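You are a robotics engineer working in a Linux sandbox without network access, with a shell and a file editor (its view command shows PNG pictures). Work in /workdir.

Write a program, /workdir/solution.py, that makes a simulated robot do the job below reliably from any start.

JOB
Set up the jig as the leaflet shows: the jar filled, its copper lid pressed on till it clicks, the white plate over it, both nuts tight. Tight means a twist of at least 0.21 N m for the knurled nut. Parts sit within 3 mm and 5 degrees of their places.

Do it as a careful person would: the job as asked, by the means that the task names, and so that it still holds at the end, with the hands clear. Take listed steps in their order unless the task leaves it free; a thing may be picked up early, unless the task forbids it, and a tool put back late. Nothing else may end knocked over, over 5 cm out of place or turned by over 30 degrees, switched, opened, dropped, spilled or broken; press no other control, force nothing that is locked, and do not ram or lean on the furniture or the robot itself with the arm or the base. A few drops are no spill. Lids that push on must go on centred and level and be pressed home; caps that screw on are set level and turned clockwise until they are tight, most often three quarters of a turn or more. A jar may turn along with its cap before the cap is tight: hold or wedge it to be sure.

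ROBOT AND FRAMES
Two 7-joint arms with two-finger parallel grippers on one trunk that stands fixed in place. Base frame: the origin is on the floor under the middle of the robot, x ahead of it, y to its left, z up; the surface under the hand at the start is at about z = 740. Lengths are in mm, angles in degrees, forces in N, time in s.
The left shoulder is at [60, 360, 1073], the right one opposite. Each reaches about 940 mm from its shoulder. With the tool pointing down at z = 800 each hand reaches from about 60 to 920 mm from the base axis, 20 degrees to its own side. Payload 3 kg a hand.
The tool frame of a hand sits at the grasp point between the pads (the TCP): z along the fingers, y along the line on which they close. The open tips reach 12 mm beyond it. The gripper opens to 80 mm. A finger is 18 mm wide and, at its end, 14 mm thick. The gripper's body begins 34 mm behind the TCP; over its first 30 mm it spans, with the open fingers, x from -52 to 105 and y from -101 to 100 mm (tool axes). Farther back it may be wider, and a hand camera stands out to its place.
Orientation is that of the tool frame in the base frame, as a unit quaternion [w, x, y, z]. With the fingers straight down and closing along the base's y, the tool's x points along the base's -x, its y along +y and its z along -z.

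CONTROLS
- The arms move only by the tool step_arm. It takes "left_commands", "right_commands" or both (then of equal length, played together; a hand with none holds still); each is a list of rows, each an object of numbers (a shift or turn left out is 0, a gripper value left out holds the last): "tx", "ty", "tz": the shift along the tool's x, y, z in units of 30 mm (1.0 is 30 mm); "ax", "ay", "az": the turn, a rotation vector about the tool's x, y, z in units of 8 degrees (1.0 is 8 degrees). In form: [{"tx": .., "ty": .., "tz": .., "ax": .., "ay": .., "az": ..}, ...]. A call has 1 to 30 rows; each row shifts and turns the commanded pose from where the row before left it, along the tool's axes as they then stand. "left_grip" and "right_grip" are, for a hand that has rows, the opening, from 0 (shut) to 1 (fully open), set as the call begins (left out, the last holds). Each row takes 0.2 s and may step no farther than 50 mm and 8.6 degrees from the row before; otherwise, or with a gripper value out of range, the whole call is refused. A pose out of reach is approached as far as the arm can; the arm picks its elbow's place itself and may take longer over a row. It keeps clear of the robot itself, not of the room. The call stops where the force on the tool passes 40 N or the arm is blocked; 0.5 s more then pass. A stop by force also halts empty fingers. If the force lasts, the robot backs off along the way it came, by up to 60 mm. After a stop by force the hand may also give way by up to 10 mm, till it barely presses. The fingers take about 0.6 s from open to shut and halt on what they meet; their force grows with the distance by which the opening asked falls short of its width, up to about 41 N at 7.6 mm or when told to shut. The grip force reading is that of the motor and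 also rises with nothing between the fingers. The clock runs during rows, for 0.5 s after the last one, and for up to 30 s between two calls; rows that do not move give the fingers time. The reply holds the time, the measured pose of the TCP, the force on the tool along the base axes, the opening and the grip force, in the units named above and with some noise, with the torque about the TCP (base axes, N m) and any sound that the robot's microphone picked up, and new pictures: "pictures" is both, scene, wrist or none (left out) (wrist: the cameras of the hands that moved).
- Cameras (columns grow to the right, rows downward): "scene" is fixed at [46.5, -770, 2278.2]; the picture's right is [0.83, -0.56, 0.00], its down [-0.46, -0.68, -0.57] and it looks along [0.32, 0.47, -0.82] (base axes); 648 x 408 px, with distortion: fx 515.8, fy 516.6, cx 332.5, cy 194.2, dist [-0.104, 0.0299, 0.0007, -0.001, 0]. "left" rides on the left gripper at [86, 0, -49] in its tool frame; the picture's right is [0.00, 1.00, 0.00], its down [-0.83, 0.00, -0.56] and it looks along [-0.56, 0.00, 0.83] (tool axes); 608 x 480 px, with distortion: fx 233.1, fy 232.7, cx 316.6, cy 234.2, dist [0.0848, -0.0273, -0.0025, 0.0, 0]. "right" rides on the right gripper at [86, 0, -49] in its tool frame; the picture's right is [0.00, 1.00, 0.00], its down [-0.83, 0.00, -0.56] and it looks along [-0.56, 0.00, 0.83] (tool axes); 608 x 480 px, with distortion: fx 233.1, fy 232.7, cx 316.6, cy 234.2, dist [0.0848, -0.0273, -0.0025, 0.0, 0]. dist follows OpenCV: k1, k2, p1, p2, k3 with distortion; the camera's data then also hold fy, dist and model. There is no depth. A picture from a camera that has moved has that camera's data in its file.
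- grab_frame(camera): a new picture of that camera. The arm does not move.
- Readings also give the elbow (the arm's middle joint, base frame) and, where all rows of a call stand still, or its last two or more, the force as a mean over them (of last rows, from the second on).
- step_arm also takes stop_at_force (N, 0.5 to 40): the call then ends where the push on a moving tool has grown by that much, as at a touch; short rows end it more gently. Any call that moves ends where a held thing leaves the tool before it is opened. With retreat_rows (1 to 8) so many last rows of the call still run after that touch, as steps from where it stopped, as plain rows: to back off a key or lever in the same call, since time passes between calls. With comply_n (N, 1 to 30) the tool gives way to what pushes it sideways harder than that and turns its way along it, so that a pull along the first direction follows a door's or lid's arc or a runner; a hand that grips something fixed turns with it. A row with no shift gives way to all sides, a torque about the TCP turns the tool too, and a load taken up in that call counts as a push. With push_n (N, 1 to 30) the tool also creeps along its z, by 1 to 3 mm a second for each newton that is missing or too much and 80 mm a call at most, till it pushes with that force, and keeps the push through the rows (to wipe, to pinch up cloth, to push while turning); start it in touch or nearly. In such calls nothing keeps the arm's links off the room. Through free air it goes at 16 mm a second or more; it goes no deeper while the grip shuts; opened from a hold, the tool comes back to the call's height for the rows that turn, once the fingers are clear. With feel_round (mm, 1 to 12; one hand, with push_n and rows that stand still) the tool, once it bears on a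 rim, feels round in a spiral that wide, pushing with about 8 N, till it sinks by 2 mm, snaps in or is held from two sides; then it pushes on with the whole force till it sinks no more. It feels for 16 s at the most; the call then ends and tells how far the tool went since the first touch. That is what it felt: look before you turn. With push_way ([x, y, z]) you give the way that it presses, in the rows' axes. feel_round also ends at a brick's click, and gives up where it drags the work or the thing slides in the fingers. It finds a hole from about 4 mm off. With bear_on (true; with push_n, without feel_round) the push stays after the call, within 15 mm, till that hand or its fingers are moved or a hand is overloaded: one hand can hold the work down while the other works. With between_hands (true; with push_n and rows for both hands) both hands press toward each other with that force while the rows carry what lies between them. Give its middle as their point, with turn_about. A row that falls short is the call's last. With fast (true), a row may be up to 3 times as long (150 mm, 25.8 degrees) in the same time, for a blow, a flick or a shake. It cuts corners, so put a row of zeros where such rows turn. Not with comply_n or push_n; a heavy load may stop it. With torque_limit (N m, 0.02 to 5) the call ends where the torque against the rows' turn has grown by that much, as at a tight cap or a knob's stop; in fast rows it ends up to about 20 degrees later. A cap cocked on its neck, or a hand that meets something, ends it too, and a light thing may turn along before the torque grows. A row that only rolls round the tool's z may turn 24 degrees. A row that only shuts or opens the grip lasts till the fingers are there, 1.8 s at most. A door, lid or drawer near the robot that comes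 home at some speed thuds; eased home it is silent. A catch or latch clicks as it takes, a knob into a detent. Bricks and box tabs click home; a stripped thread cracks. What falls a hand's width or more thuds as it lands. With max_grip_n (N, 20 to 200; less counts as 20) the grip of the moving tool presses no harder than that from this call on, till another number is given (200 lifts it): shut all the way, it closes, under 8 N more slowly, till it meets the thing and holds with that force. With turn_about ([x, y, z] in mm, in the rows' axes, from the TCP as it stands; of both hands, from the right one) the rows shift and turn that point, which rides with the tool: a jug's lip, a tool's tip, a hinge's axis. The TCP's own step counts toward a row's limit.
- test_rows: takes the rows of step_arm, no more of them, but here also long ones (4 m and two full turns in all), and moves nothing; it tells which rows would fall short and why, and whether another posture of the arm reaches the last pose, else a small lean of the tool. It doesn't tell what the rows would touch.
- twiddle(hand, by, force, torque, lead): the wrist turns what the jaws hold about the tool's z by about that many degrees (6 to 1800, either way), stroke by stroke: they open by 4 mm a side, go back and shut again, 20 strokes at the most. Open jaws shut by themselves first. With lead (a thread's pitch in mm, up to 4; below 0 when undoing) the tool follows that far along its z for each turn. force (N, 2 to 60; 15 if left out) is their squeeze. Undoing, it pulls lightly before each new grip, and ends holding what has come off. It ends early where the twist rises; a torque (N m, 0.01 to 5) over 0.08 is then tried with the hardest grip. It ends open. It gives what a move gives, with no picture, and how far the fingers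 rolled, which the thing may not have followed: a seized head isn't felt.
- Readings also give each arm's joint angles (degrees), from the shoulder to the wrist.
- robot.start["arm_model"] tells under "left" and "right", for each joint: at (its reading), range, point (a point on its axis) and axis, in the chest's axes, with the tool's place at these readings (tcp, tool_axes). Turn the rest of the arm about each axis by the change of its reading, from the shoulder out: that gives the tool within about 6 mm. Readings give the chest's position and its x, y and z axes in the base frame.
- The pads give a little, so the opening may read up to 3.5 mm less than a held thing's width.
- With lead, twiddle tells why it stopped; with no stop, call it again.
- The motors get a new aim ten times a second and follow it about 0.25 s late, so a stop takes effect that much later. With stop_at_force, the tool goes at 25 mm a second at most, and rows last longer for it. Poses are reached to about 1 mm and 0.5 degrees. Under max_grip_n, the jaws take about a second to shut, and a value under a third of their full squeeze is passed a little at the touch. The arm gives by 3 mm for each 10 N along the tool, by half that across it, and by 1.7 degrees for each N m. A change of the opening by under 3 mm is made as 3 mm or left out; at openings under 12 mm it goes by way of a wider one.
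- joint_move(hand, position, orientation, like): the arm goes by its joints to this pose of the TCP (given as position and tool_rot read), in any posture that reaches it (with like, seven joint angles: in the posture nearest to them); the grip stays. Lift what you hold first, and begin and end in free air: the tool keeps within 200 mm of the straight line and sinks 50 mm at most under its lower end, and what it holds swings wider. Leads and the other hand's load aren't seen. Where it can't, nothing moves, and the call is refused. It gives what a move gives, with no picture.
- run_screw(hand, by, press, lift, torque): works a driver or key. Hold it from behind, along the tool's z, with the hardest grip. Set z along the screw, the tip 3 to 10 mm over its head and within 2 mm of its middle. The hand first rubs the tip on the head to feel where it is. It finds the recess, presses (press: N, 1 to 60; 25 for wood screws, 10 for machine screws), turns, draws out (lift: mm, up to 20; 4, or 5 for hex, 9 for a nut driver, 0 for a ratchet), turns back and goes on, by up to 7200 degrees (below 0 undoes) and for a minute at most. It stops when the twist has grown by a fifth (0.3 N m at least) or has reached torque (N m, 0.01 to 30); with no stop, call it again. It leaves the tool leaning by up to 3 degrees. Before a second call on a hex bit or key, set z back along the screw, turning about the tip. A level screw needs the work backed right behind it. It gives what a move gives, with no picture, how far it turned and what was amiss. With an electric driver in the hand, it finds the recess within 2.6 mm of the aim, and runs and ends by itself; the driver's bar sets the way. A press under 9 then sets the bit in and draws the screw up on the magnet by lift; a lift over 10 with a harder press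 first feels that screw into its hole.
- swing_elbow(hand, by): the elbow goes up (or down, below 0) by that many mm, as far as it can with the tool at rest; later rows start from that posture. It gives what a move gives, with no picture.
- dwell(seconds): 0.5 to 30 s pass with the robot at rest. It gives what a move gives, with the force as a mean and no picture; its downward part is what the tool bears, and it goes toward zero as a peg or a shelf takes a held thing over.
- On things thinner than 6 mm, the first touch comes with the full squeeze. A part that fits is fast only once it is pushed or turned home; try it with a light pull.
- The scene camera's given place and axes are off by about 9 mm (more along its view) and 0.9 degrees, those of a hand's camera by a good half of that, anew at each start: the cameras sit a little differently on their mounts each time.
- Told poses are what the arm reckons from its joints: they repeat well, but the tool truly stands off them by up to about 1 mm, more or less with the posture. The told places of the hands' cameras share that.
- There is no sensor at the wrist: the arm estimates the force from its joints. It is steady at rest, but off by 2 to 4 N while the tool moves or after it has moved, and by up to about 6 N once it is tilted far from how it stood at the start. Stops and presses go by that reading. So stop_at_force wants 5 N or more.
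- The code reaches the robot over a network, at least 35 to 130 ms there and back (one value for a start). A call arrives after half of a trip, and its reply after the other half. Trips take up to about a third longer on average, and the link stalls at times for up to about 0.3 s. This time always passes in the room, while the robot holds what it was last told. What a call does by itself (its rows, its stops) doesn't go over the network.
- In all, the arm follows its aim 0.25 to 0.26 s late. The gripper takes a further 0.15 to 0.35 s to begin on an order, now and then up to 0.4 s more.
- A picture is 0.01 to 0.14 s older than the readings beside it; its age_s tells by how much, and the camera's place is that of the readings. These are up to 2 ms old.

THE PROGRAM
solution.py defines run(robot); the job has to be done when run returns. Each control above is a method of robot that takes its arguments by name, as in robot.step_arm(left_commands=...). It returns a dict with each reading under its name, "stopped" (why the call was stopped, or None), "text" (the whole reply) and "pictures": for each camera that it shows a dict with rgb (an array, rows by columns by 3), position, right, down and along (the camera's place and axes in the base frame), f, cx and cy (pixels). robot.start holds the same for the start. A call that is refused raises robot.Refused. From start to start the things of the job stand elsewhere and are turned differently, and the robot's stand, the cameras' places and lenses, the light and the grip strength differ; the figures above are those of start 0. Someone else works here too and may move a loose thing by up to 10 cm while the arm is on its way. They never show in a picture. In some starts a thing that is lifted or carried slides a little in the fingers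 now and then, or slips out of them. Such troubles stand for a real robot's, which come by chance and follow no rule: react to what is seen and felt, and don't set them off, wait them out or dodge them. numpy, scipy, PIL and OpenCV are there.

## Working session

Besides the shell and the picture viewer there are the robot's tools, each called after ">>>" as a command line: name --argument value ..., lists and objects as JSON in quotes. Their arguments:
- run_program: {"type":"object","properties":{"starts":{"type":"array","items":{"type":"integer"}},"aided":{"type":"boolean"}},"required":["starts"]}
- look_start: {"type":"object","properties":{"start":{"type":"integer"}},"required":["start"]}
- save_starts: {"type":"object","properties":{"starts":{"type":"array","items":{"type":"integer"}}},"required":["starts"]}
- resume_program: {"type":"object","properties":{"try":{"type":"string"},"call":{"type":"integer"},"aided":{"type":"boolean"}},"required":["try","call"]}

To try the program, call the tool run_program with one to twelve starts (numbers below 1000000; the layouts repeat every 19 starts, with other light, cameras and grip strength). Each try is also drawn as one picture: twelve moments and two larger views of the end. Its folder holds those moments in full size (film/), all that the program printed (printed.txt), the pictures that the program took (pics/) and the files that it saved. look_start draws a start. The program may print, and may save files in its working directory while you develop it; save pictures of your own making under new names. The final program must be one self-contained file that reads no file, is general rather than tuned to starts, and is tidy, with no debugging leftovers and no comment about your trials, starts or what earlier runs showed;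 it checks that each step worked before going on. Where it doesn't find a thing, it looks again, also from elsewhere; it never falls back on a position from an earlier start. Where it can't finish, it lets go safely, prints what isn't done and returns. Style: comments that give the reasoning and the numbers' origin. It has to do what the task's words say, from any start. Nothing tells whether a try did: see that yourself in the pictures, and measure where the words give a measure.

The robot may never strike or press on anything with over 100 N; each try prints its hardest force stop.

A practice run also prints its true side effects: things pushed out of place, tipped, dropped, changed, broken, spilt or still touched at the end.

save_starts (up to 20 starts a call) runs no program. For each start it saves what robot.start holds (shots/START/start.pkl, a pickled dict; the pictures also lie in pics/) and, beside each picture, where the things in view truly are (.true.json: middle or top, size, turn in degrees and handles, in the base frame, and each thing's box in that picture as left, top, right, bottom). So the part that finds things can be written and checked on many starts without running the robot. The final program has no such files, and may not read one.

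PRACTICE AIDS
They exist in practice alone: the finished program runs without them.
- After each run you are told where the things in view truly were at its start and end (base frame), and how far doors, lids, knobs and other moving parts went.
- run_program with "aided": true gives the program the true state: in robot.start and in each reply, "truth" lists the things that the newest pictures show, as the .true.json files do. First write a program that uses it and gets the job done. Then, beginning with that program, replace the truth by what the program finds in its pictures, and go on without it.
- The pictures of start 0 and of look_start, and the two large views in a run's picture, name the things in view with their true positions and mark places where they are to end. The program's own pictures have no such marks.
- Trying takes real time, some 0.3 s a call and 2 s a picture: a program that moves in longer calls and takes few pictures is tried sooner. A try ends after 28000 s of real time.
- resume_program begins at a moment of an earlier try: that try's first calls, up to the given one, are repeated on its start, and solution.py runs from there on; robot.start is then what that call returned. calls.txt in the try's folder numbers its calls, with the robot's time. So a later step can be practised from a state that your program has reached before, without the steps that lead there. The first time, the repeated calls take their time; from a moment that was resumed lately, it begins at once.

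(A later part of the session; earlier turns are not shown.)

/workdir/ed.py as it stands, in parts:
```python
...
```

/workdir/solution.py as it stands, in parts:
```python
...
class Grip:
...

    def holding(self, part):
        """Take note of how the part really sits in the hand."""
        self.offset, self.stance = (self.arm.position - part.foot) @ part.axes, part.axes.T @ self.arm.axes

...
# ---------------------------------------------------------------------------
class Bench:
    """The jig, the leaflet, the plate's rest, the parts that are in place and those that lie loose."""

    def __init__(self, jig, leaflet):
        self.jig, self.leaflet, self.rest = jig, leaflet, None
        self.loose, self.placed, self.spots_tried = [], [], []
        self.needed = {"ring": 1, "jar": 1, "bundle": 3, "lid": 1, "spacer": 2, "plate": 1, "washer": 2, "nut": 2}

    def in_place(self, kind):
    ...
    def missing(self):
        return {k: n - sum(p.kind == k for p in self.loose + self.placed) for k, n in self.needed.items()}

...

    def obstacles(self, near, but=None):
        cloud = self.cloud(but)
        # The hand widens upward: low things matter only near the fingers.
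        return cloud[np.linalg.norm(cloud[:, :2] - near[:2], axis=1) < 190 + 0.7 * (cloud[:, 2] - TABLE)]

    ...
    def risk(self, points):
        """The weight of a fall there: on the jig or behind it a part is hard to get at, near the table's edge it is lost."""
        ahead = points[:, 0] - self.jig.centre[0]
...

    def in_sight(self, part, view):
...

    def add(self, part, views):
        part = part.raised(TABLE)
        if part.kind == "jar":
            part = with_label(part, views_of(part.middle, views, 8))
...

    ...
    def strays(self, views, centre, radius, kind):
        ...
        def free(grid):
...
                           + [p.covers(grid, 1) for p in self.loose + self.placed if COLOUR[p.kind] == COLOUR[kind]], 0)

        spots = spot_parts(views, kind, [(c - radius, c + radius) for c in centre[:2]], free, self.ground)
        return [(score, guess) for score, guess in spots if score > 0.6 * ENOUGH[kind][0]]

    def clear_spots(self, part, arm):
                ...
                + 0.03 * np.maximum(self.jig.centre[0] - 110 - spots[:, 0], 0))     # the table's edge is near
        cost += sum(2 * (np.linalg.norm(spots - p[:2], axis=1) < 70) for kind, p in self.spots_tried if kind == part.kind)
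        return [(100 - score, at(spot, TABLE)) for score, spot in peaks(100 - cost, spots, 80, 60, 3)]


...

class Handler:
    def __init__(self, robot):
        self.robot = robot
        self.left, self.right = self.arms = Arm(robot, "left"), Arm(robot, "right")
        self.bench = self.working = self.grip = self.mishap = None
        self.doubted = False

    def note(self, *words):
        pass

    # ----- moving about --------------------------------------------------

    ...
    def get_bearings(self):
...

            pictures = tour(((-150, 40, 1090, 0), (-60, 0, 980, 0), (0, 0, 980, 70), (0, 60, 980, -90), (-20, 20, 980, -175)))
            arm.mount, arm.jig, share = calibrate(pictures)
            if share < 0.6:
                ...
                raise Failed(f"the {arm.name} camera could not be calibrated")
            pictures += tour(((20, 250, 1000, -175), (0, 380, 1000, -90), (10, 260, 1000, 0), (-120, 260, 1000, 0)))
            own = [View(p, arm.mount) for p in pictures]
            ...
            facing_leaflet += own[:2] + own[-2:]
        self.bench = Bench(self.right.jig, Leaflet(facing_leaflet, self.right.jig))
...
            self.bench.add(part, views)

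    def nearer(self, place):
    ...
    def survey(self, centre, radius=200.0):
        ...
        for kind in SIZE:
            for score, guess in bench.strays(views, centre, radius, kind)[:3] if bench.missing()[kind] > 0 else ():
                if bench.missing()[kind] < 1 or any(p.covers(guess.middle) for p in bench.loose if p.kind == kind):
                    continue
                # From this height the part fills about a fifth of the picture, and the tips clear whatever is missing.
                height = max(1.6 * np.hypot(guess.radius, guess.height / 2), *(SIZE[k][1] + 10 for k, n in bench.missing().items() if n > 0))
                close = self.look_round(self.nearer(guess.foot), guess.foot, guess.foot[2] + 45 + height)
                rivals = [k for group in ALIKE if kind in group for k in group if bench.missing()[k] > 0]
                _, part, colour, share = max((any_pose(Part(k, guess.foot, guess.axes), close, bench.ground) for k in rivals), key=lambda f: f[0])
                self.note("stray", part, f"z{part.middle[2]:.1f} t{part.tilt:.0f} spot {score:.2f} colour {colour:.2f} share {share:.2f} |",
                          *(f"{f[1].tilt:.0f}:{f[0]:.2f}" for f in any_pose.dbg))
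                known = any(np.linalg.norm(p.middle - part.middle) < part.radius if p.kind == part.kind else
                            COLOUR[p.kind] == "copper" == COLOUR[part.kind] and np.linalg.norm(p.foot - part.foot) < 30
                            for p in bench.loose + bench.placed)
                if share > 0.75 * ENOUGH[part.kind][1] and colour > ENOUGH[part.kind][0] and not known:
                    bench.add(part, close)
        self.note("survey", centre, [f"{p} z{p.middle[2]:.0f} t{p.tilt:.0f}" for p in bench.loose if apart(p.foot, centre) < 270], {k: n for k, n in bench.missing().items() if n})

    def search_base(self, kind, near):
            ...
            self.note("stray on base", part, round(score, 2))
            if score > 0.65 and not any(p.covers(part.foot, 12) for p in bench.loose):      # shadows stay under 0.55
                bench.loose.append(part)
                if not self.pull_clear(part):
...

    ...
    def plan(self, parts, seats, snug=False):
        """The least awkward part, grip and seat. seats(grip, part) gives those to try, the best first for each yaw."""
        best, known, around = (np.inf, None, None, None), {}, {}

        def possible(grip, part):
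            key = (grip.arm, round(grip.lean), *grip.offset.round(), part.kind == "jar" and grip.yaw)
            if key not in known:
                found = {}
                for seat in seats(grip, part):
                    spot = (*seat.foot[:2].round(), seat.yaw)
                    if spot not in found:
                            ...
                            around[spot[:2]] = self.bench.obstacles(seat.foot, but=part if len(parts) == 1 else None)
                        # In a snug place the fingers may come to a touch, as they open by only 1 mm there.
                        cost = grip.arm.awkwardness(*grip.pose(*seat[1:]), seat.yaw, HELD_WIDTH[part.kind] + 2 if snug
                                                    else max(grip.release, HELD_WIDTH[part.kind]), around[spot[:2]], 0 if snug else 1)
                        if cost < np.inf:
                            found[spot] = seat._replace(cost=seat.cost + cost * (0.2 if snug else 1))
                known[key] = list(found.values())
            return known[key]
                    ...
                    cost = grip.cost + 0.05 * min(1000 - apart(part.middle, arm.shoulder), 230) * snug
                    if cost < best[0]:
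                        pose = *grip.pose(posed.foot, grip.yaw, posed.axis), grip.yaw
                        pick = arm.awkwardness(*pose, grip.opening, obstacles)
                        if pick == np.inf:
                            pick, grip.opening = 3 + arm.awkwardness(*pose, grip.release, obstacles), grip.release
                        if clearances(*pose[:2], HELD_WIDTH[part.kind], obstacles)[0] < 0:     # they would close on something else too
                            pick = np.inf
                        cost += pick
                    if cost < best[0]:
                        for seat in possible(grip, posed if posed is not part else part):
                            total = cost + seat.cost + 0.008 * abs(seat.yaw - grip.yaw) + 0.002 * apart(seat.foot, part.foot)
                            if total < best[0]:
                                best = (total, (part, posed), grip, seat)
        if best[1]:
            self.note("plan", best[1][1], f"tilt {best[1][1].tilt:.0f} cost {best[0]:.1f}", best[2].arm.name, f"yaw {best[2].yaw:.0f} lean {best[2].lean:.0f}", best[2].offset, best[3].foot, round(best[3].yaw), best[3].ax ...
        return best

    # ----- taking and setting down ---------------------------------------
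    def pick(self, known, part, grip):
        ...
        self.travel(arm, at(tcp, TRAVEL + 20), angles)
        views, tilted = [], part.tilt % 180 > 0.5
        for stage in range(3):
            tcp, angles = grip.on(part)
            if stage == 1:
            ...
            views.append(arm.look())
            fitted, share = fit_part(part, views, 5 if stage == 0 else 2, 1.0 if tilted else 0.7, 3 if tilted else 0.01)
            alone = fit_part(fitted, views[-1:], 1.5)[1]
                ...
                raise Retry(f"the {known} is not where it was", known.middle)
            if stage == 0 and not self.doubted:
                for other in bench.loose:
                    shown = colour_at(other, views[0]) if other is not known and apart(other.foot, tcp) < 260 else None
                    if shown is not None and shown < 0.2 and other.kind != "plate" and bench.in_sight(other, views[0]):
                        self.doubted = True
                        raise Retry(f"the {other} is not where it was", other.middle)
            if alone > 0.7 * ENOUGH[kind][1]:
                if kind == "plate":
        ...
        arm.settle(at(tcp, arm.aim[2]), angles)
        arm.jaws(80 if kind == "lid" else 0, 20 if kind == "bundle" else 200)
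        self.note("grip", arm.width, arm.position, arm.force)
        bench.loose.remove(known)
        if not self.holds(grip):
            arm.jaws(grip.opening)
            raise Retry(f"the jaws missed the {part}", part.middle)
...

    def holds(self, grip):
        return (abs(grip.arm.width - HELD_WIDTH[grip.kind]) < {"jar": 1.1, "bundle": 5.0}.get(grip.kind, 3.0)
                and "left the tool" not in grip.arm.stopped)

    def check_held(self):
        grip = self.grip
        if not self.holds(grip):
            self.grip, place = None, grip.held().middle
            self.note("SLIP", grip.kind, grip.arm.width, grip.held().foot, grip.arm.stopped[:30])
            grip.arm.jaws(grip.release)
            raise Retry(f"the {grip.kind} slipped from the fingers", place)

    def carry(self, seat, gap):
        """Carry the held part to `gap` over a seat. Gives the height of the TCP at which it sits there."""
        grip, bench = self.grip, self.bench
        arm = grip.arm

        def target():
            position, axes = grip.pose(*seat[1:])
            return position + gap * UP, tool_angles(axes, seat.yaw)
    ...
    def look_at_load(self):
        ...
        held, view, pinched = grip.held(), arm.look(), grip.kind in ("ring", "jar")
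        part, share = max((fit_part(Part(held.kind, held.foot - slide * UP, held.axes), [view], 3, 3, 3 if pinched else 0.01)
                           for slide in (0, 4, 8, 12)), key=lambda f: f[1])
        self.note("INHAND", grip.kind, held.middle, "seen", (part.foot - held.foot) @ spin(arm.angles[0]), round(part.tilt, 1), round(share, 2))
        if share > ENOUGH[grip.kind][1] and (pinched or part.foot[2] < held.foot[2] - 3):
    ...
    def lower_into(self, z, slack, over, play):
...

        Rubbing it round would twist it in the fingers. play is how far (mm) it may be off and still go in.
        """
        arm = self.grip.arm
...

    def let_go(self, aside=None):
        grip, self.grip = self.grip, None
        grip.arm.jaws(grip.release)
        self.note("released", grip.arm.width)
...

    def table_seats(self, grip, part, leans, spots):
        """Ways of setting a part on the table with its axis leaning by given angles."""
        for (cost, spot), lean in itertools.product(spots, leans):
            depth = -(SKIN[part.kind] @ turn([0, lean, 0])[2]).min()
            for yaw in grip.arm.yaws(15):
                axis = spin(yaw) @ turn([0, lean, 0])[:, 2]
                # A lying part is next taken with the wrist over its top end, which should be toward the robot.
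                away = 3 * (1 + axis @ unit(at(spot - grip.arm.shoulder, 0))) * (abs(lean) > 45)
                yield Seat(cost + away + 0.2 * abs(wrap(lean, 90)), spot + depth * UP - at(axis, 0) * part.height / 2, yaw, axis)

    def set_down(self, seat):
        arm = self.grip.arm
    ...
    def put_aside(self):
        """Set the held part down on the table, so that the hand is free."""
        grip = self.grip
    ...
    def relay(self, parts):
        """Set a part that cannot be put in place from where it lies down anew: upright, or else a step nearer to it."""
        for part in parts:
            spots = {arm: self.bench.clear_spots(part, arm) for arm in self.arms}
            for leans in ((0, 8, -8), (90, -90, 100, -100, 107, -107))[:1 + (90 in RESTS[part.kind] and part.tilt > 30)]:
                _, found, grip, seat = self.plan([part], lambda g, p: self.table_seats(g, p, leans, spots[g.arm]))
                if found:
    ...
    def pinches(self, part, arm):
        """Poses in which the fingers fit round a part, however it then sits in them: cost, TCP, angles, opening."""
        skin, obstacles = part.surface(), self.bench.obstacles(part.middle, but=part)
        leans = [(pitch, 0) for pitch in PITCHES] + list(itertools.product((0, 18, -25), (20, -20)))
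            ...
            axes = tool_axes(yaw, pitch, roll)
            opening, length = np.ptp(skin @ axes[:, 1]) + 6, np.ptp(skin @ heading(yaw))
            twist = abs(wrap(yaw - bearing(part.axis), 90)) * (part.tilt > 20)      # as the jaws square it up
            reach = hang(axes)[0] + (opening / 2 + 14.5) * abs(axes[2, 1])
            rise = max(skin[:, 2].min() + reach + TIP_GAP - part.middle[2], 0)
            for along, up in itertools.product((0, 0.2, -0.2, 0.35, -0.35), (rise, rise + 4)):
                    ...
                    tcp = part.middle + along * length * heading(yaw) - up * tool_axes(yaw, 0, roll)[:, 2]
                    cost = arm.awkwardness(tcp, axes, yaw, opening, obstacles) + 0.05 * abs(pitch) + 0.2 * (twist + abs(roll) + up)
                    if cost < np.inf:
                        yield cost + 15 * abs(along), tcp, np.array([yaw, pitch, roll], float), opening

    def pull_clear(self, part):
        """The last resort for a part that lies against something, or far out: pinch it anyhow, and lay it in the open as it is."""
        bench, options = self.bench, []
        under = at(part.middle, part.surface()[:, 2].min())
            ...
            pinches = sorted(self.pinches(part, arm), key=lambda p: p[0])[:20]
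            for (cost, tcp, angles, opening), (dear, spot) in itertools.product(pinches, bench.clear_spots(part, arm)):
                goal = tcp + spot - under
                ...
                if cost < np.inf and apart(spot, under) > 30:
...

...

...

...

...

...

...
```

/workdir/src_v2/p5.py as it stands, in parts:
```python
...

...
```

```bash
cd /workdir; cat > e2.py <<'E'
from ed import edit
edit('p5',[
('''        self.loose, self.placed, self.spots_tried = [], [], []
        self.needed = {"ring": 1, "jar": 1, "bundle": 3, "lid": 1, "spacer": 2, "plate": 1, "washer": 2, "nut": 2}
''','''        self.loose, self.placed, self.spots_tried = [], [], []
'''),
('''class Bench:
''','''# The leaflet's list of parts.
NEEDED = {"ring": 1, "jar": 1, "bundle": 3, "lid": 1, "spacer": 2, "plate": 1, "washer": 2, "nut": 2}


class Bench:
'''),
("for k, n in self.needed.items()}","for k, n in NEEDED.items()}"),
('''    def obstacles(self, near, but=None):
''','''    def obstacles(self, near, but=None):
        """The part of the cloud that a hand at a place might meet."""
'''),
('''        """The weight of a fall there: on the jig or behind it a part is hard to get at, near the table's edge it is lost."""
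        ahead = points[:, 0] - self.jig.centre[0]
        return 1 + 2 * self.jig.over_base(points, 10) + np.maximum(-130 - ahead, 0) / 20 + np.maximum(ahead - 30, 0) / 25
''','''        """The weight of a fall there. On the jig or behind it a part is hard to get at; off the table it is lost."""
        ahead = points[:, 0] - self.jig.centre[0]
        near_edge, behind = np.maximum(-130 - ahead, 0), np.maximum(ahead - 30, 0)
        return 1 + 2 * self.jig.over_base(points, 10) + near_edge / 20 + behind / 25
'''),
('''    def add(self, part, views):
''','''    def add(self, part, views):
        """Take in a loose part. The jar gets its label's bearing; a raised plate tells where its rest is."""
'''),
('''            return ~np.any([self.leaflet.covers(grid), self.jig.over_base(grid, 1) & (COLOUR[kind] == "dark") & (self.ground(grid) < 800)]
                           + [p.covers(grid, 1) for p in self.loose + self.placed if COLOUR[p.kind] == COLOUR[kind]], 0)
''','''            known = [p.covers(grid, 1) for p in self.loose + self.placed if COLOUR[p.kind] == COLOUR[kind]]
            if COLOUR[kind] == "dark":      # so is the base, where it is bare
                known.append(self.jig.over_base(grid, 1) & (self.ground(grid) < TABLE + 60))
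            return ~np.any(known + [self.leaflet.covers(grid)], 0)
'''),
('''        cost += sum(2 * (np.linalg.norm(spots - p[:2], axis=1) < 70) for kind, p in self.spots_tried if kind == part.kind)
''','''        cost += sum(2 * (np.linalg.norm(spots - p[:2], axis=1) < 70) for k, p in self.spots_tried if k == part.kind)
'''),
('''class Handler:
    def __init__''','''class Handler:
    """Looking, planning, taking and setting down: all that does not depend on the leaflet's order."""

    def __init__'''),
('''        self.bench = self.working = self.grip = self.mishap = None
        self.doubted = False
''','''        self.bench = None
        self.working = None     # the arm that is over the table
        self.grip = None        # how it holds a part, if it does
        self.mishap = None      # where something last went wrong
        self.doubted = False    # whether this pick has been put off once already because a neighbour had moved
'''),
('''            pictures = tour(((-150, 40, 1090, 0), (-60, 0, 980, 0), (0, 0, 980, 70), (0, 60, 980, -90), (-20, 20, 980, -175)))
''','''            # Turning the hand round the jig tells the camera's shift from the jig's place.
            pictures = tour(((-150, 40, 1090, 0), (-60, 0, 980, 0), (0, 0, 980, 70),
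                             (0, 60, 980, -90), (-20, 20, 980, -175)))
'''),
('''            pictures += tour(((20, 250, 1000, -175)''','''            # Then this arm's side of the table.
            pictures += tour(((20, 250, 1000, -175)'''),
('''        self.bench = Bench(self.right.jig, Leaflet(facing_leaflet, self.right.jig))
        for part in find_parts(views, lambda g: self.bench.jig.over_base(g, 1) | self.bench.leaflet.covers(g), self.bench.needed):
            self.bench.add(part, views)
''','''        jig = self.right.jig
        leaflet = Leaflet(facing_leaflet, jig)
        self.bench = Bench(jig, leaflet)
        for part in find_parts(views, lambda grid: jig.over_base(grid, 1) | leaflet.covers(grid), NEEDED):
            self.bench.add(part, views)
'''),
('''            for score, guess in bench.strays(views, centre, radius, kind)[:3] if bench.missing()[kind] > 0 else ():
                if bench.missing()[kind] < 1 or any(p.covers(guess.middle) for p in bench.loose if p.kind == kind):
                    continue
                # From this height the part fills about a fifth of the picture, and the tips clear whatever is missing.
                height = max(1.6 * np.hypot(guess.radius, guess.height / 2), *(SIZE[k][1] + 10 for k, n in bench.missing().items() if n > 0))
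                close = self.look_round(self.nearer(guess.foot), guess.foot, guess.foot[2] + 45 + height)
                rivals = [k for group in ALIKE if kind in group for k in group if bench.missing()[k] > 0]
                _, part, colour, share = max((any_pose(Part(k, guess.foot, guess.axes), close, bench.ground) for k in rivals), key=lambda f: f[0])
                self.note("stray", part, f"z{part.middle[2]:.1f} t{part.tilt:.0f} spot {score:.2f} colour {colour:.2f} share {share:.2f} |",
                          *(f"{f[1].tilt:.0f}:{f[0]:.2f}" for f in any_pose.dbg))
                known = any(np.linalg.norm(p.middle - part.middle) < part.radius if p.kind == part.kind else
                            COLOUR[p.kind] == "copper" == COLOUR[part.kind] and np.linalg.norm(p.foot - part.foot) < 30
                            for p in bench.loose + bench.placed)
                if share > 0.75 * ENOUGH[part.kind][1] and colour > ENOUGH[part.kind][0] and not known:
                    bench.add(part, close)
        self.note("survey", centre, [f"{p} z{p.middle[2]:.0f} t{p.tilt:.0f}" for p in bench.loose if apart(p.foot, centre) < 270], {k: n for k, n in bench.missing().items() if n})
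''','''            for guess in bench.strays(views, centre, radius, kind)[:3] if bench.missing()[kind] > 0 else ():
                found_since = any(p.covers(guess.middle) for p in bench.loose if p.kind == kind)
                if bench.missing()[kind] > 0 and not found_since:
                    self.examine(guess)
        self.note("survey", centre, [f"{p} z{p.middle[2]:.0f} t{p.tilt:.0f}" for p in bench.loose if apart(p.foot, centre) < 270], {k: n for k, n in bench.missing().items() if n})

    def examine(self, guess):
        """Look closely at a patch of colour, and take it in if it is one of the missing parts."""
        bench = self.bench
        missing = [kind for kind, n in bench.missing().items() if n > 0]
        # From this height the part fills about a fifth of the picture, and the tips clear whatever is missing.
        height = max(1.6 * np.hypot(guess.radius, guess.height / 2), *(SIZE[k][1] + 10 for k in missing))
        close = self.look_round(self.nearer(guess.foot), guess.foot, guess.foot[2] + 45 + height)
        fits = [any_pose(Part(k, guess.foot, guess.axes), close, bench.ground)
                for k in missing if COLOUR[k] == COLOUR[guess.kind]]
        _, part, colour, share = max(fits, key=lambda f: f[0])
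        self.note("stray", part, f"z{part.middle[2]:.1f} t{part.tilt:.0f} colour {colour:.2f} share {share:.2f}")
        # The jar's floor and the lid look alike, so one must not be taken for the other.
        known = any(np.linalg.norm(p.middle - part.middle) < part.radius if p.kind == part.kind else
                    COLOUR[p.kind] == "copper" == COLOUR[part.kind] and np.linalg.norm(p.foot - part.foot) < 30
                    for p in bench.loose + bench.placed)
        if share > 0.75 * ENOUGH[part.kind][1] and colour > ENOUGH[part.kind][0] and not known:
            bench.add(part, close)
'''),
("return [(score, guess) for score, guess in spots if","return [guess for score, guess in spots if"),
('''            if score > 0.65 and not any(p.covers(part.foot, 12) for p in bench.loose):      # shadows stay under 0.55
''','''            if score > 0.65 and not any(p.covers(part.foot, 12) for p in bench.loose):      # shadows: up to 0.55
'''),
('''        def possible(grip, part):
''','''        def possible(grip, part):
            """The seats that the hand can get to with this grip. Grips that differ only in yaw share them."""
'''),
('''                found = {}
                for seat in seats(grip, part):
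''','''                found, held = {}, HELD_WIDTH[part.kind]
                # In a snug place the fingers may come to a touch, as they open by only 1 mm there.
                opening, gap, weight = (held + 2, 0, 0.2) if snug else (max(grip.release, held), 1, 1)
                for seat in seats(grip, part):
'''),
('''                        # In a snug place the fingers may come to a touch, as they open by only 1 mm there.
                        cost = grip.arm.awkwardness(*grip.pose(*seat[1:]), seat.yaw, HELD_WIDTH[part.kind] + 2 if snug
                                                    else max(grip.release, HELD_WIDTH[part.kind]), around[spot[:2]], 0 if snug else 1)
                        if cost < np.inf:
                            found[spot] = seat._replace(cost=seat.cost + cost * (0.2 if snug else 1))
''','''                        cost = grip.arm.awkwardness(*grip.pose(*seat[1:]), seat.yaw, opening, around[spot[:2]], gap)
                        if cost < np.inf:
                            found[spot] = seat._replace(cost=seat.cost + weight * cost)
'''),
('''                    if cost < best[0]:
                        pose = *grip.pose(posed.foot, grip.yaw, posed.axis), grip.yaw
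                        pick = arm.awkwardness(*pose, grip.opening, obstacles)
                        if pick == np.inf:
                            pick, grip.opening = 3 + arm.awkwardness(*pose, grip.release, obstacles), grip.release
                        if clearances(*pose[:2], HELD_WIDTH[part.kind], obstacles)[0] < 0:     # they would close on something else too
                            pick = np.inf
                        cost += pick
                    if cost < best[0]:
                        for seat in possible(grip, posed if posed is not part else part):
                            total = cost + seat.cost + 0.008 * abs(seat.yaw - grip.yaw) + 0.002 * apart(seat.foot, part.foot)
                            if total < best[0]:
                                best = (total, (part, posed), grip, seat)
        if best[1]:
            self.note("plan", best[1][1], f"tilt {best[1][1].tilt:.0f} cost {best[0]:.1f}", best[2].arm.name, f"yaw {best[2].yaw:.0f} lean {best[2].lean:.0f}", best[2].offset, best[3].foot, round(best[3].yaw), best[3].axis)
        return best
''','''                    if cost < best[0]:
                        cost += grip.fit_in(posed, obstacles)
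                    for seat in possible(grip, posed) if cost < best[0] else ():
                        way = 0.008 * abs(seat.yaw - grip.yaw) + 0.002 * apart(seat.foot, part.foot)
                        if cost + seat.cost + way < best[0]:
                            best = (cost + seat.cost + way, (part, posed), grip, seat)
        self.note("plan", *((best[1][1], f"tilt {best[1][1].tilt:.0f} cost {best[0]:.1f}", best[2].arm.name, f"yaw {best[2].yaw:.0f} lean {best[2].lean:.0f}", best[2].offset, best[3].foot, round(best[3].yaw), best[3].axis) if best[1] else ("none",)))
        return best[1:]
'''),
('''        """The least awkward part, grip and seat. seats(grip, part) gives those to try, the best first for each yaw."""
''','''        """The least awkward part (as known, and the way up that it is taken), grip and seat; or three times None.

        seats(grip, part) gives the seats to try, the best first for each yaw.
        """
'''),
("_, found, grip, seat = self.plan([part], lambda g, p: self.table_seats(g, p, leans, spots[g.arm]))","found, grip, seat = self.plan([part], lambda g, p: table_seats(g, p, leans, spots[g.arm]))"),
("_, found, grip, seat = self.plan(parts, seats, snug)","found, grip, seat = self.plan(parts, seats, snug)"),
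('''        views, tilted = [], part.tilt % 180 > 0.5
        for stage in range(3):
''','''        views, doubts = [], (1.0, 3) if part.tilt % 180 > 0.5 else (0.7, 0.01)
        for stage in range(3):      # high up, just over it, and with the fingers round it
'''),
("5 if stage == 0 else 2, 1.0 if tilted else 0.7, 3 if tilted else 0.01)","5 if stage == 0 else 2, *doubts)"),
('''            if stage == 0 and not self.doubted:
                for other in bench.loose:
                    shown = colour_at(other, views[0]) if other is not known and apart(other.foot, tcp) < 260 else None
                    if shown is not None and shown < 0.2 and other.kind != "plate" and bench.in_sight(other, views[0]):
                        self.doubted = True
                        raise Retry(f"the {other} is not where it was", other.middle)
''','''            if stage == 0 and not self.doubted:
                self.check_neighbours(known, tcp, views[0])
'''),
('''    def holds(self, grip):
        return (abs(grip.arm.width - HELD_WIDTH[grip.kind]) < {"jar": 1.1, "bundle": 5.0}.get(grip.kind, 3.0)
                and "left the tool" not in grip.arm.stopped)

''','''    def check_neighbours(self, part, tcp, view):
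        """A neighbour that has been moved might now stand where the hand is about to go."""
        for other in self.bench.loose:
            if other is not part and other.kind != "plate" and apart(other.foot, tcp) < 260:
                shown = colour_at(other, view)
                if shown is not None and shown < 0.2 and self.bench.in_sight(other, view):
                    self.doubted = True
                    raise Retry(f"the {other} is not where it was", other.middle)

'''),
("        if not self.holds(grip):\n            arm.jaws","        if not grip.holds():\n            arm.jaws"),
("        if not self.holds(grip):\n            self.grip","        if not grip.holds():\n            self.grip"),
('''        arm.jaws(80 if kind == "lid" else 0, 20 if kind == "bundle" else 200)
''','''        arm.jaws(80 if kind == "lid" else 0, 20 if kind == "bundle" else 200)      # a bundle is held gently
'''),
('''        part, share = max((fit_part(Part(held.kind, held.foot - slide * UP, held.axes), [view], 3, 3, 3 if pinched else 0.01)
                           for slide in (0, 4, 8, 12)), key=lambda f: f[1])
''','''        guesses = [Part(held.kind, held.foot - slide * UP, held.axes) for slide in (0, 4, 8, 12)]
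        part, share = max((fit_part(g, [view], 3, 3, 3 if pinched else 0.01) for g in guesses), key=lambda f: f[1])
'''),
('''        Rubbing it round would twist it in the fingers. play is how far (mm) it may be off and still go in.
''','''        Rubbing it round would twist it in the fingers. A touch more than `slack` over z counts as catching;
        the aim lies `over` past z; `play` is how far it may be off and still go in.
'''),
('''    def let_go(self, aside=None):
''','''    def let_go(self, aside=None):
        """Open the jaws, step aside if asked, and rise clear."""
'''),
('''    def table_seats(self, grip, part, leans, spots):
        """Ways of setting a part on the table with its axis leaning by given angles."""
        for (cost, spot), lean in itertools.product(spots, leans):
            depth = -(SKIN[part.kind] @ turn([0, lean, 0])[2]).min()
            for yaw in grip.arm.yaws(15):
                axis = spin(yaw) @ turn([0, lean, 0])[:, 2]
                # A lying part is next taken with the wrist over its top end, which should be toward the robot.
                away = 3 * (1 + axis @ unit(at(spot - grip.arm.shoulder, 0))) * (abs(lean) > 45)
                yield Seat(cost + away + 0.2 * abs(wrap(lean, 90)), spot + depth * UP - at(axis, 0) * part.height / 2, yaw, axis)

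''',''),
('''class Handler:
''','''def table_seats(grip, part, leans, spots):
    """Ways of setting a part on the table with its axis leaning by given angles."""
    for (cost, spot), lean in itertools.product(spots, leans):
        depth = -(SKIN[part.kind] @ turn([0, lean, 0])[2]).min()
        for yaw in grip.arm.yaws(15):
            axis = spin(yaw) @ turn([0, lean, 0])[:, 2]
            # A lying part is next taken with the wrist over its top end, which should be toward the robot.
            away = 3 * (1 + axis @ unit(at(spot - grip.arm.shoulder, 0))) * (abs(lean) > 45)
            foot = spot + depth * UP - at(axis, 0) * part.height / 2
            yield Seat(cost + away + 0.2 * abs(wrap(lean, 90)), foot, yaw, axis)


class Handler:
'''),
('''        grip = self.grip
        part = grip.held()
        grip.arm.rise(grip.arm.aim[2] + 12)
        seats = [s._replace(cost=s.cost + 0.008 * abs(s.yaw - grip.arm.angles[0])
                            + grip.arm.awkwardness(*grip.pose(*s[1:]), s.yaw, grip.opening, self.bench.obstacles(s.foot)))
                 for s in self.table_seats(grip, part, (0, 90 * np.sign(grip.lean)), self.bench.clear_spots(part, grip.arm)[:2])]
        seat = min(seats, key=lambda s: s.cost, default=None)
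        if seat is None or seat.cost == np.inf:
            grip.arm.lower(TABLE + TIP)
            self.let_go()
        else:
            self.set_down(seat)
        return grip.arm.position
''','''        grip, arm, part = self.grip, self.grip.arm, self.grip.held()
        arm.rise(arm.aim[2] + 12)

        def cost(seat):
            return (seat.cost + 0.008 * abs(seat.yaw - arm.angles[0])
                    + arm.awkwardness(*grip.pose(*seat[1:]), seat.yaw, grip.opening, self.bench.obstacles(seat.foot)))

        seats = table_seats(grip, part, (0, 90 * np.sign(grip.lean)), self.bench.clear_spots(part, arm)[:2])
        seat = min(seats, key=cost, default=None)
        if seat is None or cost(seat) == np.inf:
            arm.lower(TABLE + TIP)
            self.let_go()
        else:
            self.set_down(seat)
        return arm.position
'''),
('''        """Set the held part down on the table, so that the hand is free."""''','''        """Set the held part down on the table, so that the hand is free. Gives the place."""'''),
('''        """Set a part that cannot be put in place from where it lies down anew: upright, or else a step nearer to it."""
''','''        """A part cannot be put in place from where it lies: set it down anew, upright or else a step nearer to that."""
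'''.replace("upright or else a step nearer to that","upright or a step nearer to that")),
('''            for leans in ((0, 8, -8), (90, -90, 100, -100, 107, -107))[:1 + (90 in RESTS[part.kind] and part.tilt > 30)]:
''','''            upright, lying = (0, 8, -8), (90, -90, 100, -100, 107, -107)
            for leans in (upright, lying) if 90 in RESTS[part.kind] and part.tilt > 30 else (upright,):
'''),
('''                    cost = arm.awkwardness(tcp, axes, yaw, opening, obstacles) + 0.05 * abs(pitch) + 0.2 * (twist + abs(roll) + up)
                    if cost < np.inf:
                        yield cost + 15 * abs(along), tcp, np.array([yaw, pitch, roll], float), opening
''','''                    cost = arm.awkwardness(tcp, axes, yaw, opening, obstacles)
                    if cost < np.inf:
                        cost += 0.05 * abs(pitch) + 0.2 * (twist + abs(roll) + up) + 15 * abs(along)
                        yield cost, tcp, np.array([yaw, pitch, roll], float), opening
'''),
('''        skin, obstacles = part.surface(), self.bench''','''        points, obstacles = part.surface(), self.bench'''),
("np.ptp(skin @ axes[:, 1]) + 6, np.ptp(skin @ heading(yaw))","np.ptp(points @ axes[:, 1]) + 6, np.ptp(points @ heading(yaw))"),
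("rise = max(skin[:, 2].min()","rise = max(points[:, 2].min()"),
('''        """The last resort for a part that lies against something, or far out: pinch it anyhow, and lay it in the open as it is."""
''','''        """The last resort for a part that is hemmed in or far out: pinch it anyhow and lay it in the open as it is."""
'''),
('''            for (cost, tcp, angles, opening), (dear, spot) in itertools.product(pinches, bench.clear_spots(part, arm)):
                goal = tcp + spot - under
                cost += dear + arm.awkwardness(goal, tool_axes(*angles), angles[0], opening, bench.obstacles(spot, but=part))
                if cost < np.inf and apart(spot, under) > 30:
                    options.append((cost, arm, tcp, angles, opening, goal))
''','''            for spot_cost, spot in bench.clear_spots(part, arm):
                obstacles = bench.obstacles(spot, but=part)
                for cost, tcp, angles, opening in pinches:
                    goal = tcp + spot - under
                    cost += spot_cost + arm.awkwardness(goal, tool_axes(*angles), angles[0], opening, obstacles)
                    if cost < np.inf and apart(spot, under) > 30:
                        options.append((cost, arm, tcp, angles, opening, goal))
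'''),
('''        cost, arm, tcp, angles, opening, goal = min(options, key=lambda o: o[0])
        self.note("pull clear", part, round(cost, 1), arm.name''','''        _, arm, tcp, angles, opening, goal = min(options, key=lambda o: o[0])
        self.note("pull clear", part, arm.name'''),
('''class Job(Handler):
''','''class Job(Handler):
    """The leaflet's steps."""

'''),
('''        """Fit a part in its place. Gives it and the views, or None if it is not there."""''','''        """Fit a part in its place. Gives it, or None if it is not there."""'''),
('''        part, share = fit_part(Part(kind, foot, spin(arm.jig.yaw + 90)), views, 4, 0.7, 0.01)
''','''        part, share = fit_part(Part(kind, foot, spin(arm.jig.yaw + 90)), views, 4)
'''),
('''        if share > 0.8 * ENOUGH[kind][1] and np.linalg.norm(part.foot - foot) < 4.5:
''','''        # The ring, the disc and the studs leave a part less than 3 mm of play; the rest is the fit's own error.
        if share > 0.8 * ENOUGH[kind][1] and np.linalg.norm(part.foot - foot) < 4.5:
'''),
('''        """Places for the next bundle, from the jar's middle, with the least gap that each leaves to those after it."""''','''        """Places for the next bundle, from the jar's middle, with the least gap that each leaves to the others."""'''),
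('''        gaps = np.min([np.linalg.norm(spots - p, axis=1) - BUNDLE_WIDTH for p in inside] + [np.full(len(spots), 5.0)], 0)
        if len(inside) == 1:
            gaps = np.minimum(gaps, np.max(np.minimum(np.linalg.norm(spots - spots[:, None], axis=-1) - BUNDLE_WIDTH, gaps), 1))
''','''        gaps = np.full(len(spots), 5.0)     # more is of no use
        for other in inside:
            gaps = np.minimum(gaps, np.linalg.norm(spots - other, axis=1) - BUNDLE_WIDTH)
        if len(inside) == 1:    # the second has to leave room for the third
            between = np.linalg.norm(spots - spots[:, None], axis=-1) - BUNDLE_WIDTH
            gaps = np.minimum(gaps, np.minimum(between, gaps).max(1))
'''),
('''        for push in (22, 30, 30):
''','''        for push in (22, 30, 30):       # push fits take up to 30 N
'''),
('''        seat = self.fetch("plate", lambda g, _: [Seat(0, self.place_of("plate", g.arm), yaw) for yaw in g.arm.yaws(180, g.arm.jig.yaw + 90)])
''','''        seat = self.fetch("plate", lambda g, _: [Seat(0, self.place_of("plate", g.arm), yaw)
                                                 for yaw in g.arm.yaws(180, g.arm.jig.yaw + 90)])
'''),
('''            return [Seat(0.1 * fall, foot + fall * UP, yaw) for yaw in grip.arm.yaws(15)
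                    for fall in {"spacer": (12, 24, 36, 48), "washer": (0, 6, 13), "nut": (0,)}[kind]] * bool(abs(grip.lean) < 53)
''','''            falls = {"spacer": (12, 24, 36, 48), "washer": (0, 6, 13), "nut": (0,)}[kind]
            return [Seat(0.1 * fall, foot + fall * UP, yaw)
                    for yaw in grip.arm.yaws(15) for fall in falls if abs(grip.lean) < 53]
'''),
('''                    for fall in (8, 11, 14, 18, 24, 32, 40)] * bool(abs(grip.lean) < 33)''','''                    for fall in (8, 11, 14, 18, 24, 32, 40) if abs(grip.lean) < 33]'''),
('''for yaw in g.arm.yaws(7.5)] * bool(abs(g.lean) < 1))''','''for yaw in g.arm.yaws(7.5) if abs(g.lean) < 1])'''),
('''            return [Step(f"the {name} {kind}", lambda s: self.put_on_stud(kind, s), side, kind, n) for side, name, n in sides]
''','''            return [Step(f"the {name} {kind}", lambda s: self.put_on_stud(kind, s), side, kind, n)
                    for side, name, n in sides]
'''),
('''                *on_studs("spacer"), Step("the plate", self.put_plate, 0, "plate"), *on_studs("washer"), *on_studs("nut"),
''','''                *on_studs("spacer"), Step("the plate", self.put_plate, 0, "plate"),
                *on_studs("washer"), *on_studs("nut"),
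'''),
('''    def tighten(self, side):
''','''    def tighten(self, side):
        """Run a nut down and pull it tight. The jig is bolted to the table, so it needs no holding."""
'''),
])
edit('p4',[
('''    def holding(self, part):
''','''    def fit_in(self, part, obstacles):
        """The cost of getting the fingers round the part. Where it is cramped they open less."""
        pose = *self.pose(part.foot, self.yaw, part.axis), self.yaw
        cost = self.arm.awkwardness(*pose, self.opening, obstacles)
        if cost == np.inf:
            cost, self.opening = 3 + self.arm.awkwardness(*pose, self.release, obstacles), self.release
        closes_on_more = clearances(*pose[:2], HELD_WIDTH[self.kind], obstacles)[0] < 0
        return np.inf if closes_on_more else cost

    def holds(self):
        """Whether the jaws stand at the part's width. The jar's wall is thin, and a bundle's wrapper loose."""
        return (abs(self.arm.width - HELD_WIDTH[self.kind]) < {"jar": 1.1, "bundle": 5.0}.get(self.kind, 3.0)
                and "left the tool" not in self.arm.stopped)

    def holding(self, part):
'''),
])
E
python e2.py; cat > build.sh <<'E'
cd /workdir
if [ "$1" = final ]; then
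cat src/p*.py | python -c "
import sys,re
s=sys.stdin.read()
s=s.replace('    def note(self, *words):\n        pass\n\n','')
s=re.sub(r'(?m)^ *self\.note\(.*\n','',s)
sys.stdout.write(s)" > solution.py
else cat src/p*.py src/z_dev.py > solution.py; fi; python -c "import solution"
E
sh build.sh final; awk 'length>120{print NR": "$0}' solution.py; grep -n "note\|dbg\|start" solution.py; wc solution.py
```

```text
913:        self.read(robot.start)
943:        start, frames, rows = self.aim, tool_axes(*np.vstack([self.angles, angles]).T), []
944:        for axes, following, way in zip(frames, frames[1:], np.diff(np.vstack([start, points]), axis=0)):
951:                way = unit(points[-1] - start)
952:                self.aim = start + way * ((self.position - start) @ way)
1156:        """Take note of how the part really sits in the hand."""
1445:        spots = [spot_jig(View(self.robot.start["pictures"][a.name])) for a in self.arms]
  2115  14538 112360 solution.py
```

```bash
cd /workdir; cat > lint.py <<'E'
import ast,builtins,symtable,re,collections
src=open('/workdir/solution.py').read(); tree=ast.parse(src)
import solution
names=collections.Counter(n.id for n in ast.walk(tree) if isinstance(n,ast.Name) and isinstance(n.ctx,ast.Load))
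attrs=collections.Counter(n.attr for n in ast.walk(tree) if isinstance(n,ast.Attribute) and isinstance(n.ctx,ast.Load))
for n in tree.body:
    for t in ([n.name] if isinstance(n,(ast.FunctionDef,ast.ClassDef)) else [x.id for x in ast.walk(n) if isinstance(x,ast.Name) and isinstance(x.ctx,ast.Store)] if isinstance(n,ast.Assign) else [a.asname or a.name for a in n.names] if isinstance(n,(ast.Import,ast.ImportFrom)) else []):
        if not names[t]: print('unused global',t)
for c in tree.body:
    if isinstance(c,ast.ClassDef):
        for f in c.body:
            if isinstance(f,ast.FunctionDef) and not attrs[f.name] and not f.name.startswith('__'): print('unused method',c.name,f.name)
for n in ast.walk(tree):
    if isinstance(n,ast.Attribute) and isinstance(n.ctx,ast.Store) and not attrs[n.attr]: print('unused attr',n.attr,n.lineno)
    if isinstance(n,ast.FunctionDef):
        loads={x.id for x in ast.walk(n) if isinstance(x,ast.Name) and isinstance(x.ctx,ast.Load)}
        st={x.id for x in ast.walk(n) if isinstance(x,ast.Name) and isinstance(x.ctx,ast.Store)}|{a.arg for a in n.args.args}
        for v in st-loads-{'_','self','cls'}: print('unused local',n.name,v,n.lineno)
def walk(t):
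    for s in t.get_symbols():
        if s.is_global() and s.is_referenced() and not hasattr(solution,s.get_name()) and not hasattr(builtins,s.get_name()): print('undefined',t.get_name(),s.get_name())
    for c in t.get_children(): walk(c)
walk(symtable.symtable(src,'s','exec'))
known=set(dir(solution.np.ndarray))|{f.name for f in ast.walk(tree) if isinstance(f,ast.FunctionDef)}|{n.attr for n in ast.walk(tree) if isinstance(n,ast.Attribute) and isinstance(n.ctx,ast.Store)}
print(sorted({n.attr for n in ast.walk(tree) if isinstance(n,ast.Attribute) and n.attr not in known and not (isinstance(n.value,ast.Name) and n.value.id in('np','cv2','itertools'))}))
E
python lint.py
```

```text
unused global run
unused local pick share 1589
unused attr force 922
unused attr torque 923
undefined top kind
['Refused', '_replace', 'accumulate', 'act', 'append', 'as_euler', 'as_matrix', 'as_rotvec', 'choice', 'count', 'default_rng', 'detectAndCompute', 'distance', 'from_euler', 'from_matrix', 'from_quat', 'from_rotvec', 'get', 'grab_frame', 'items', 'joint_move', 'knnMatch', 'lstsq', 'magnitude', 'namedtuple', 'norm', 'normal', 'pop', 'pt', 'query', 'queryIdx', 'random', 'reduce', 'remove', 'start', 'step_arm', 'suppress', 'svd', 'trainIdx', 'twiddle', 'uniform', 'values', 'x']
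```

```bash
cd /workdir; cat > e3.py <<'E'
from ed import edit
edit('p4',[('''        self.force = np.array(reply[self.name + "_ft_force"], float)
        self.torque = np.array(reply[self.name + "_wrist_torque"], float)
''',''),('Take note of how the part really sits','Record how the part really sits')])
edit('p5',[('fitted, share = fit_part(part, views, 5 if stage == 0 else 2, *doubts)','fitted = fit_part(part, views, 5 if stage == 0 else 2, *doubts)[0]'),
('fitted.middle, round(share, 2), round(alone, 2))','fitted.middle, round(alone, 2))')])
edit('z_dev',[('Handler.note = _note\n','''Handler.note = _note
_read = Arm.read
def _read2(self, reply):
    _read(self, reply); self.force = np.array(reply[self.name + "_ft_force"], float); self.torque = np.array(reply[self.name + "_wrist_torque"], float)
Arm.read = _read2
''')])
E
python e3.py; sh build.sh final; python lint.py | head -3; cp solution.py final_v1.py
```

```text
unused global run
undefined top kind
['Refused', '_replace', 'accumulate', 'act', 'append', 'as_euler', 'as_matrix', 'as_rotvec', 'choice', 'count', 'default_rng', 'detectAndCompute', 'distance', 'from_euler', 'from_matrix', 'from_quat', 'from_rotvec', 'get', 'grab_frame', 'items', 'joint_move', 'knnMatch', 'lstsq', 'magnitude', 'namedtuple', 'norm', 'normal', 'pop', 'pt', 'query', 'queryIdx', 'random', 'reduce', 'remove', 'start', 'step_arm', 'suppress', 'svd', 'trainIdx', 'twiddle', 'uniform', 'values', 'x']
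```

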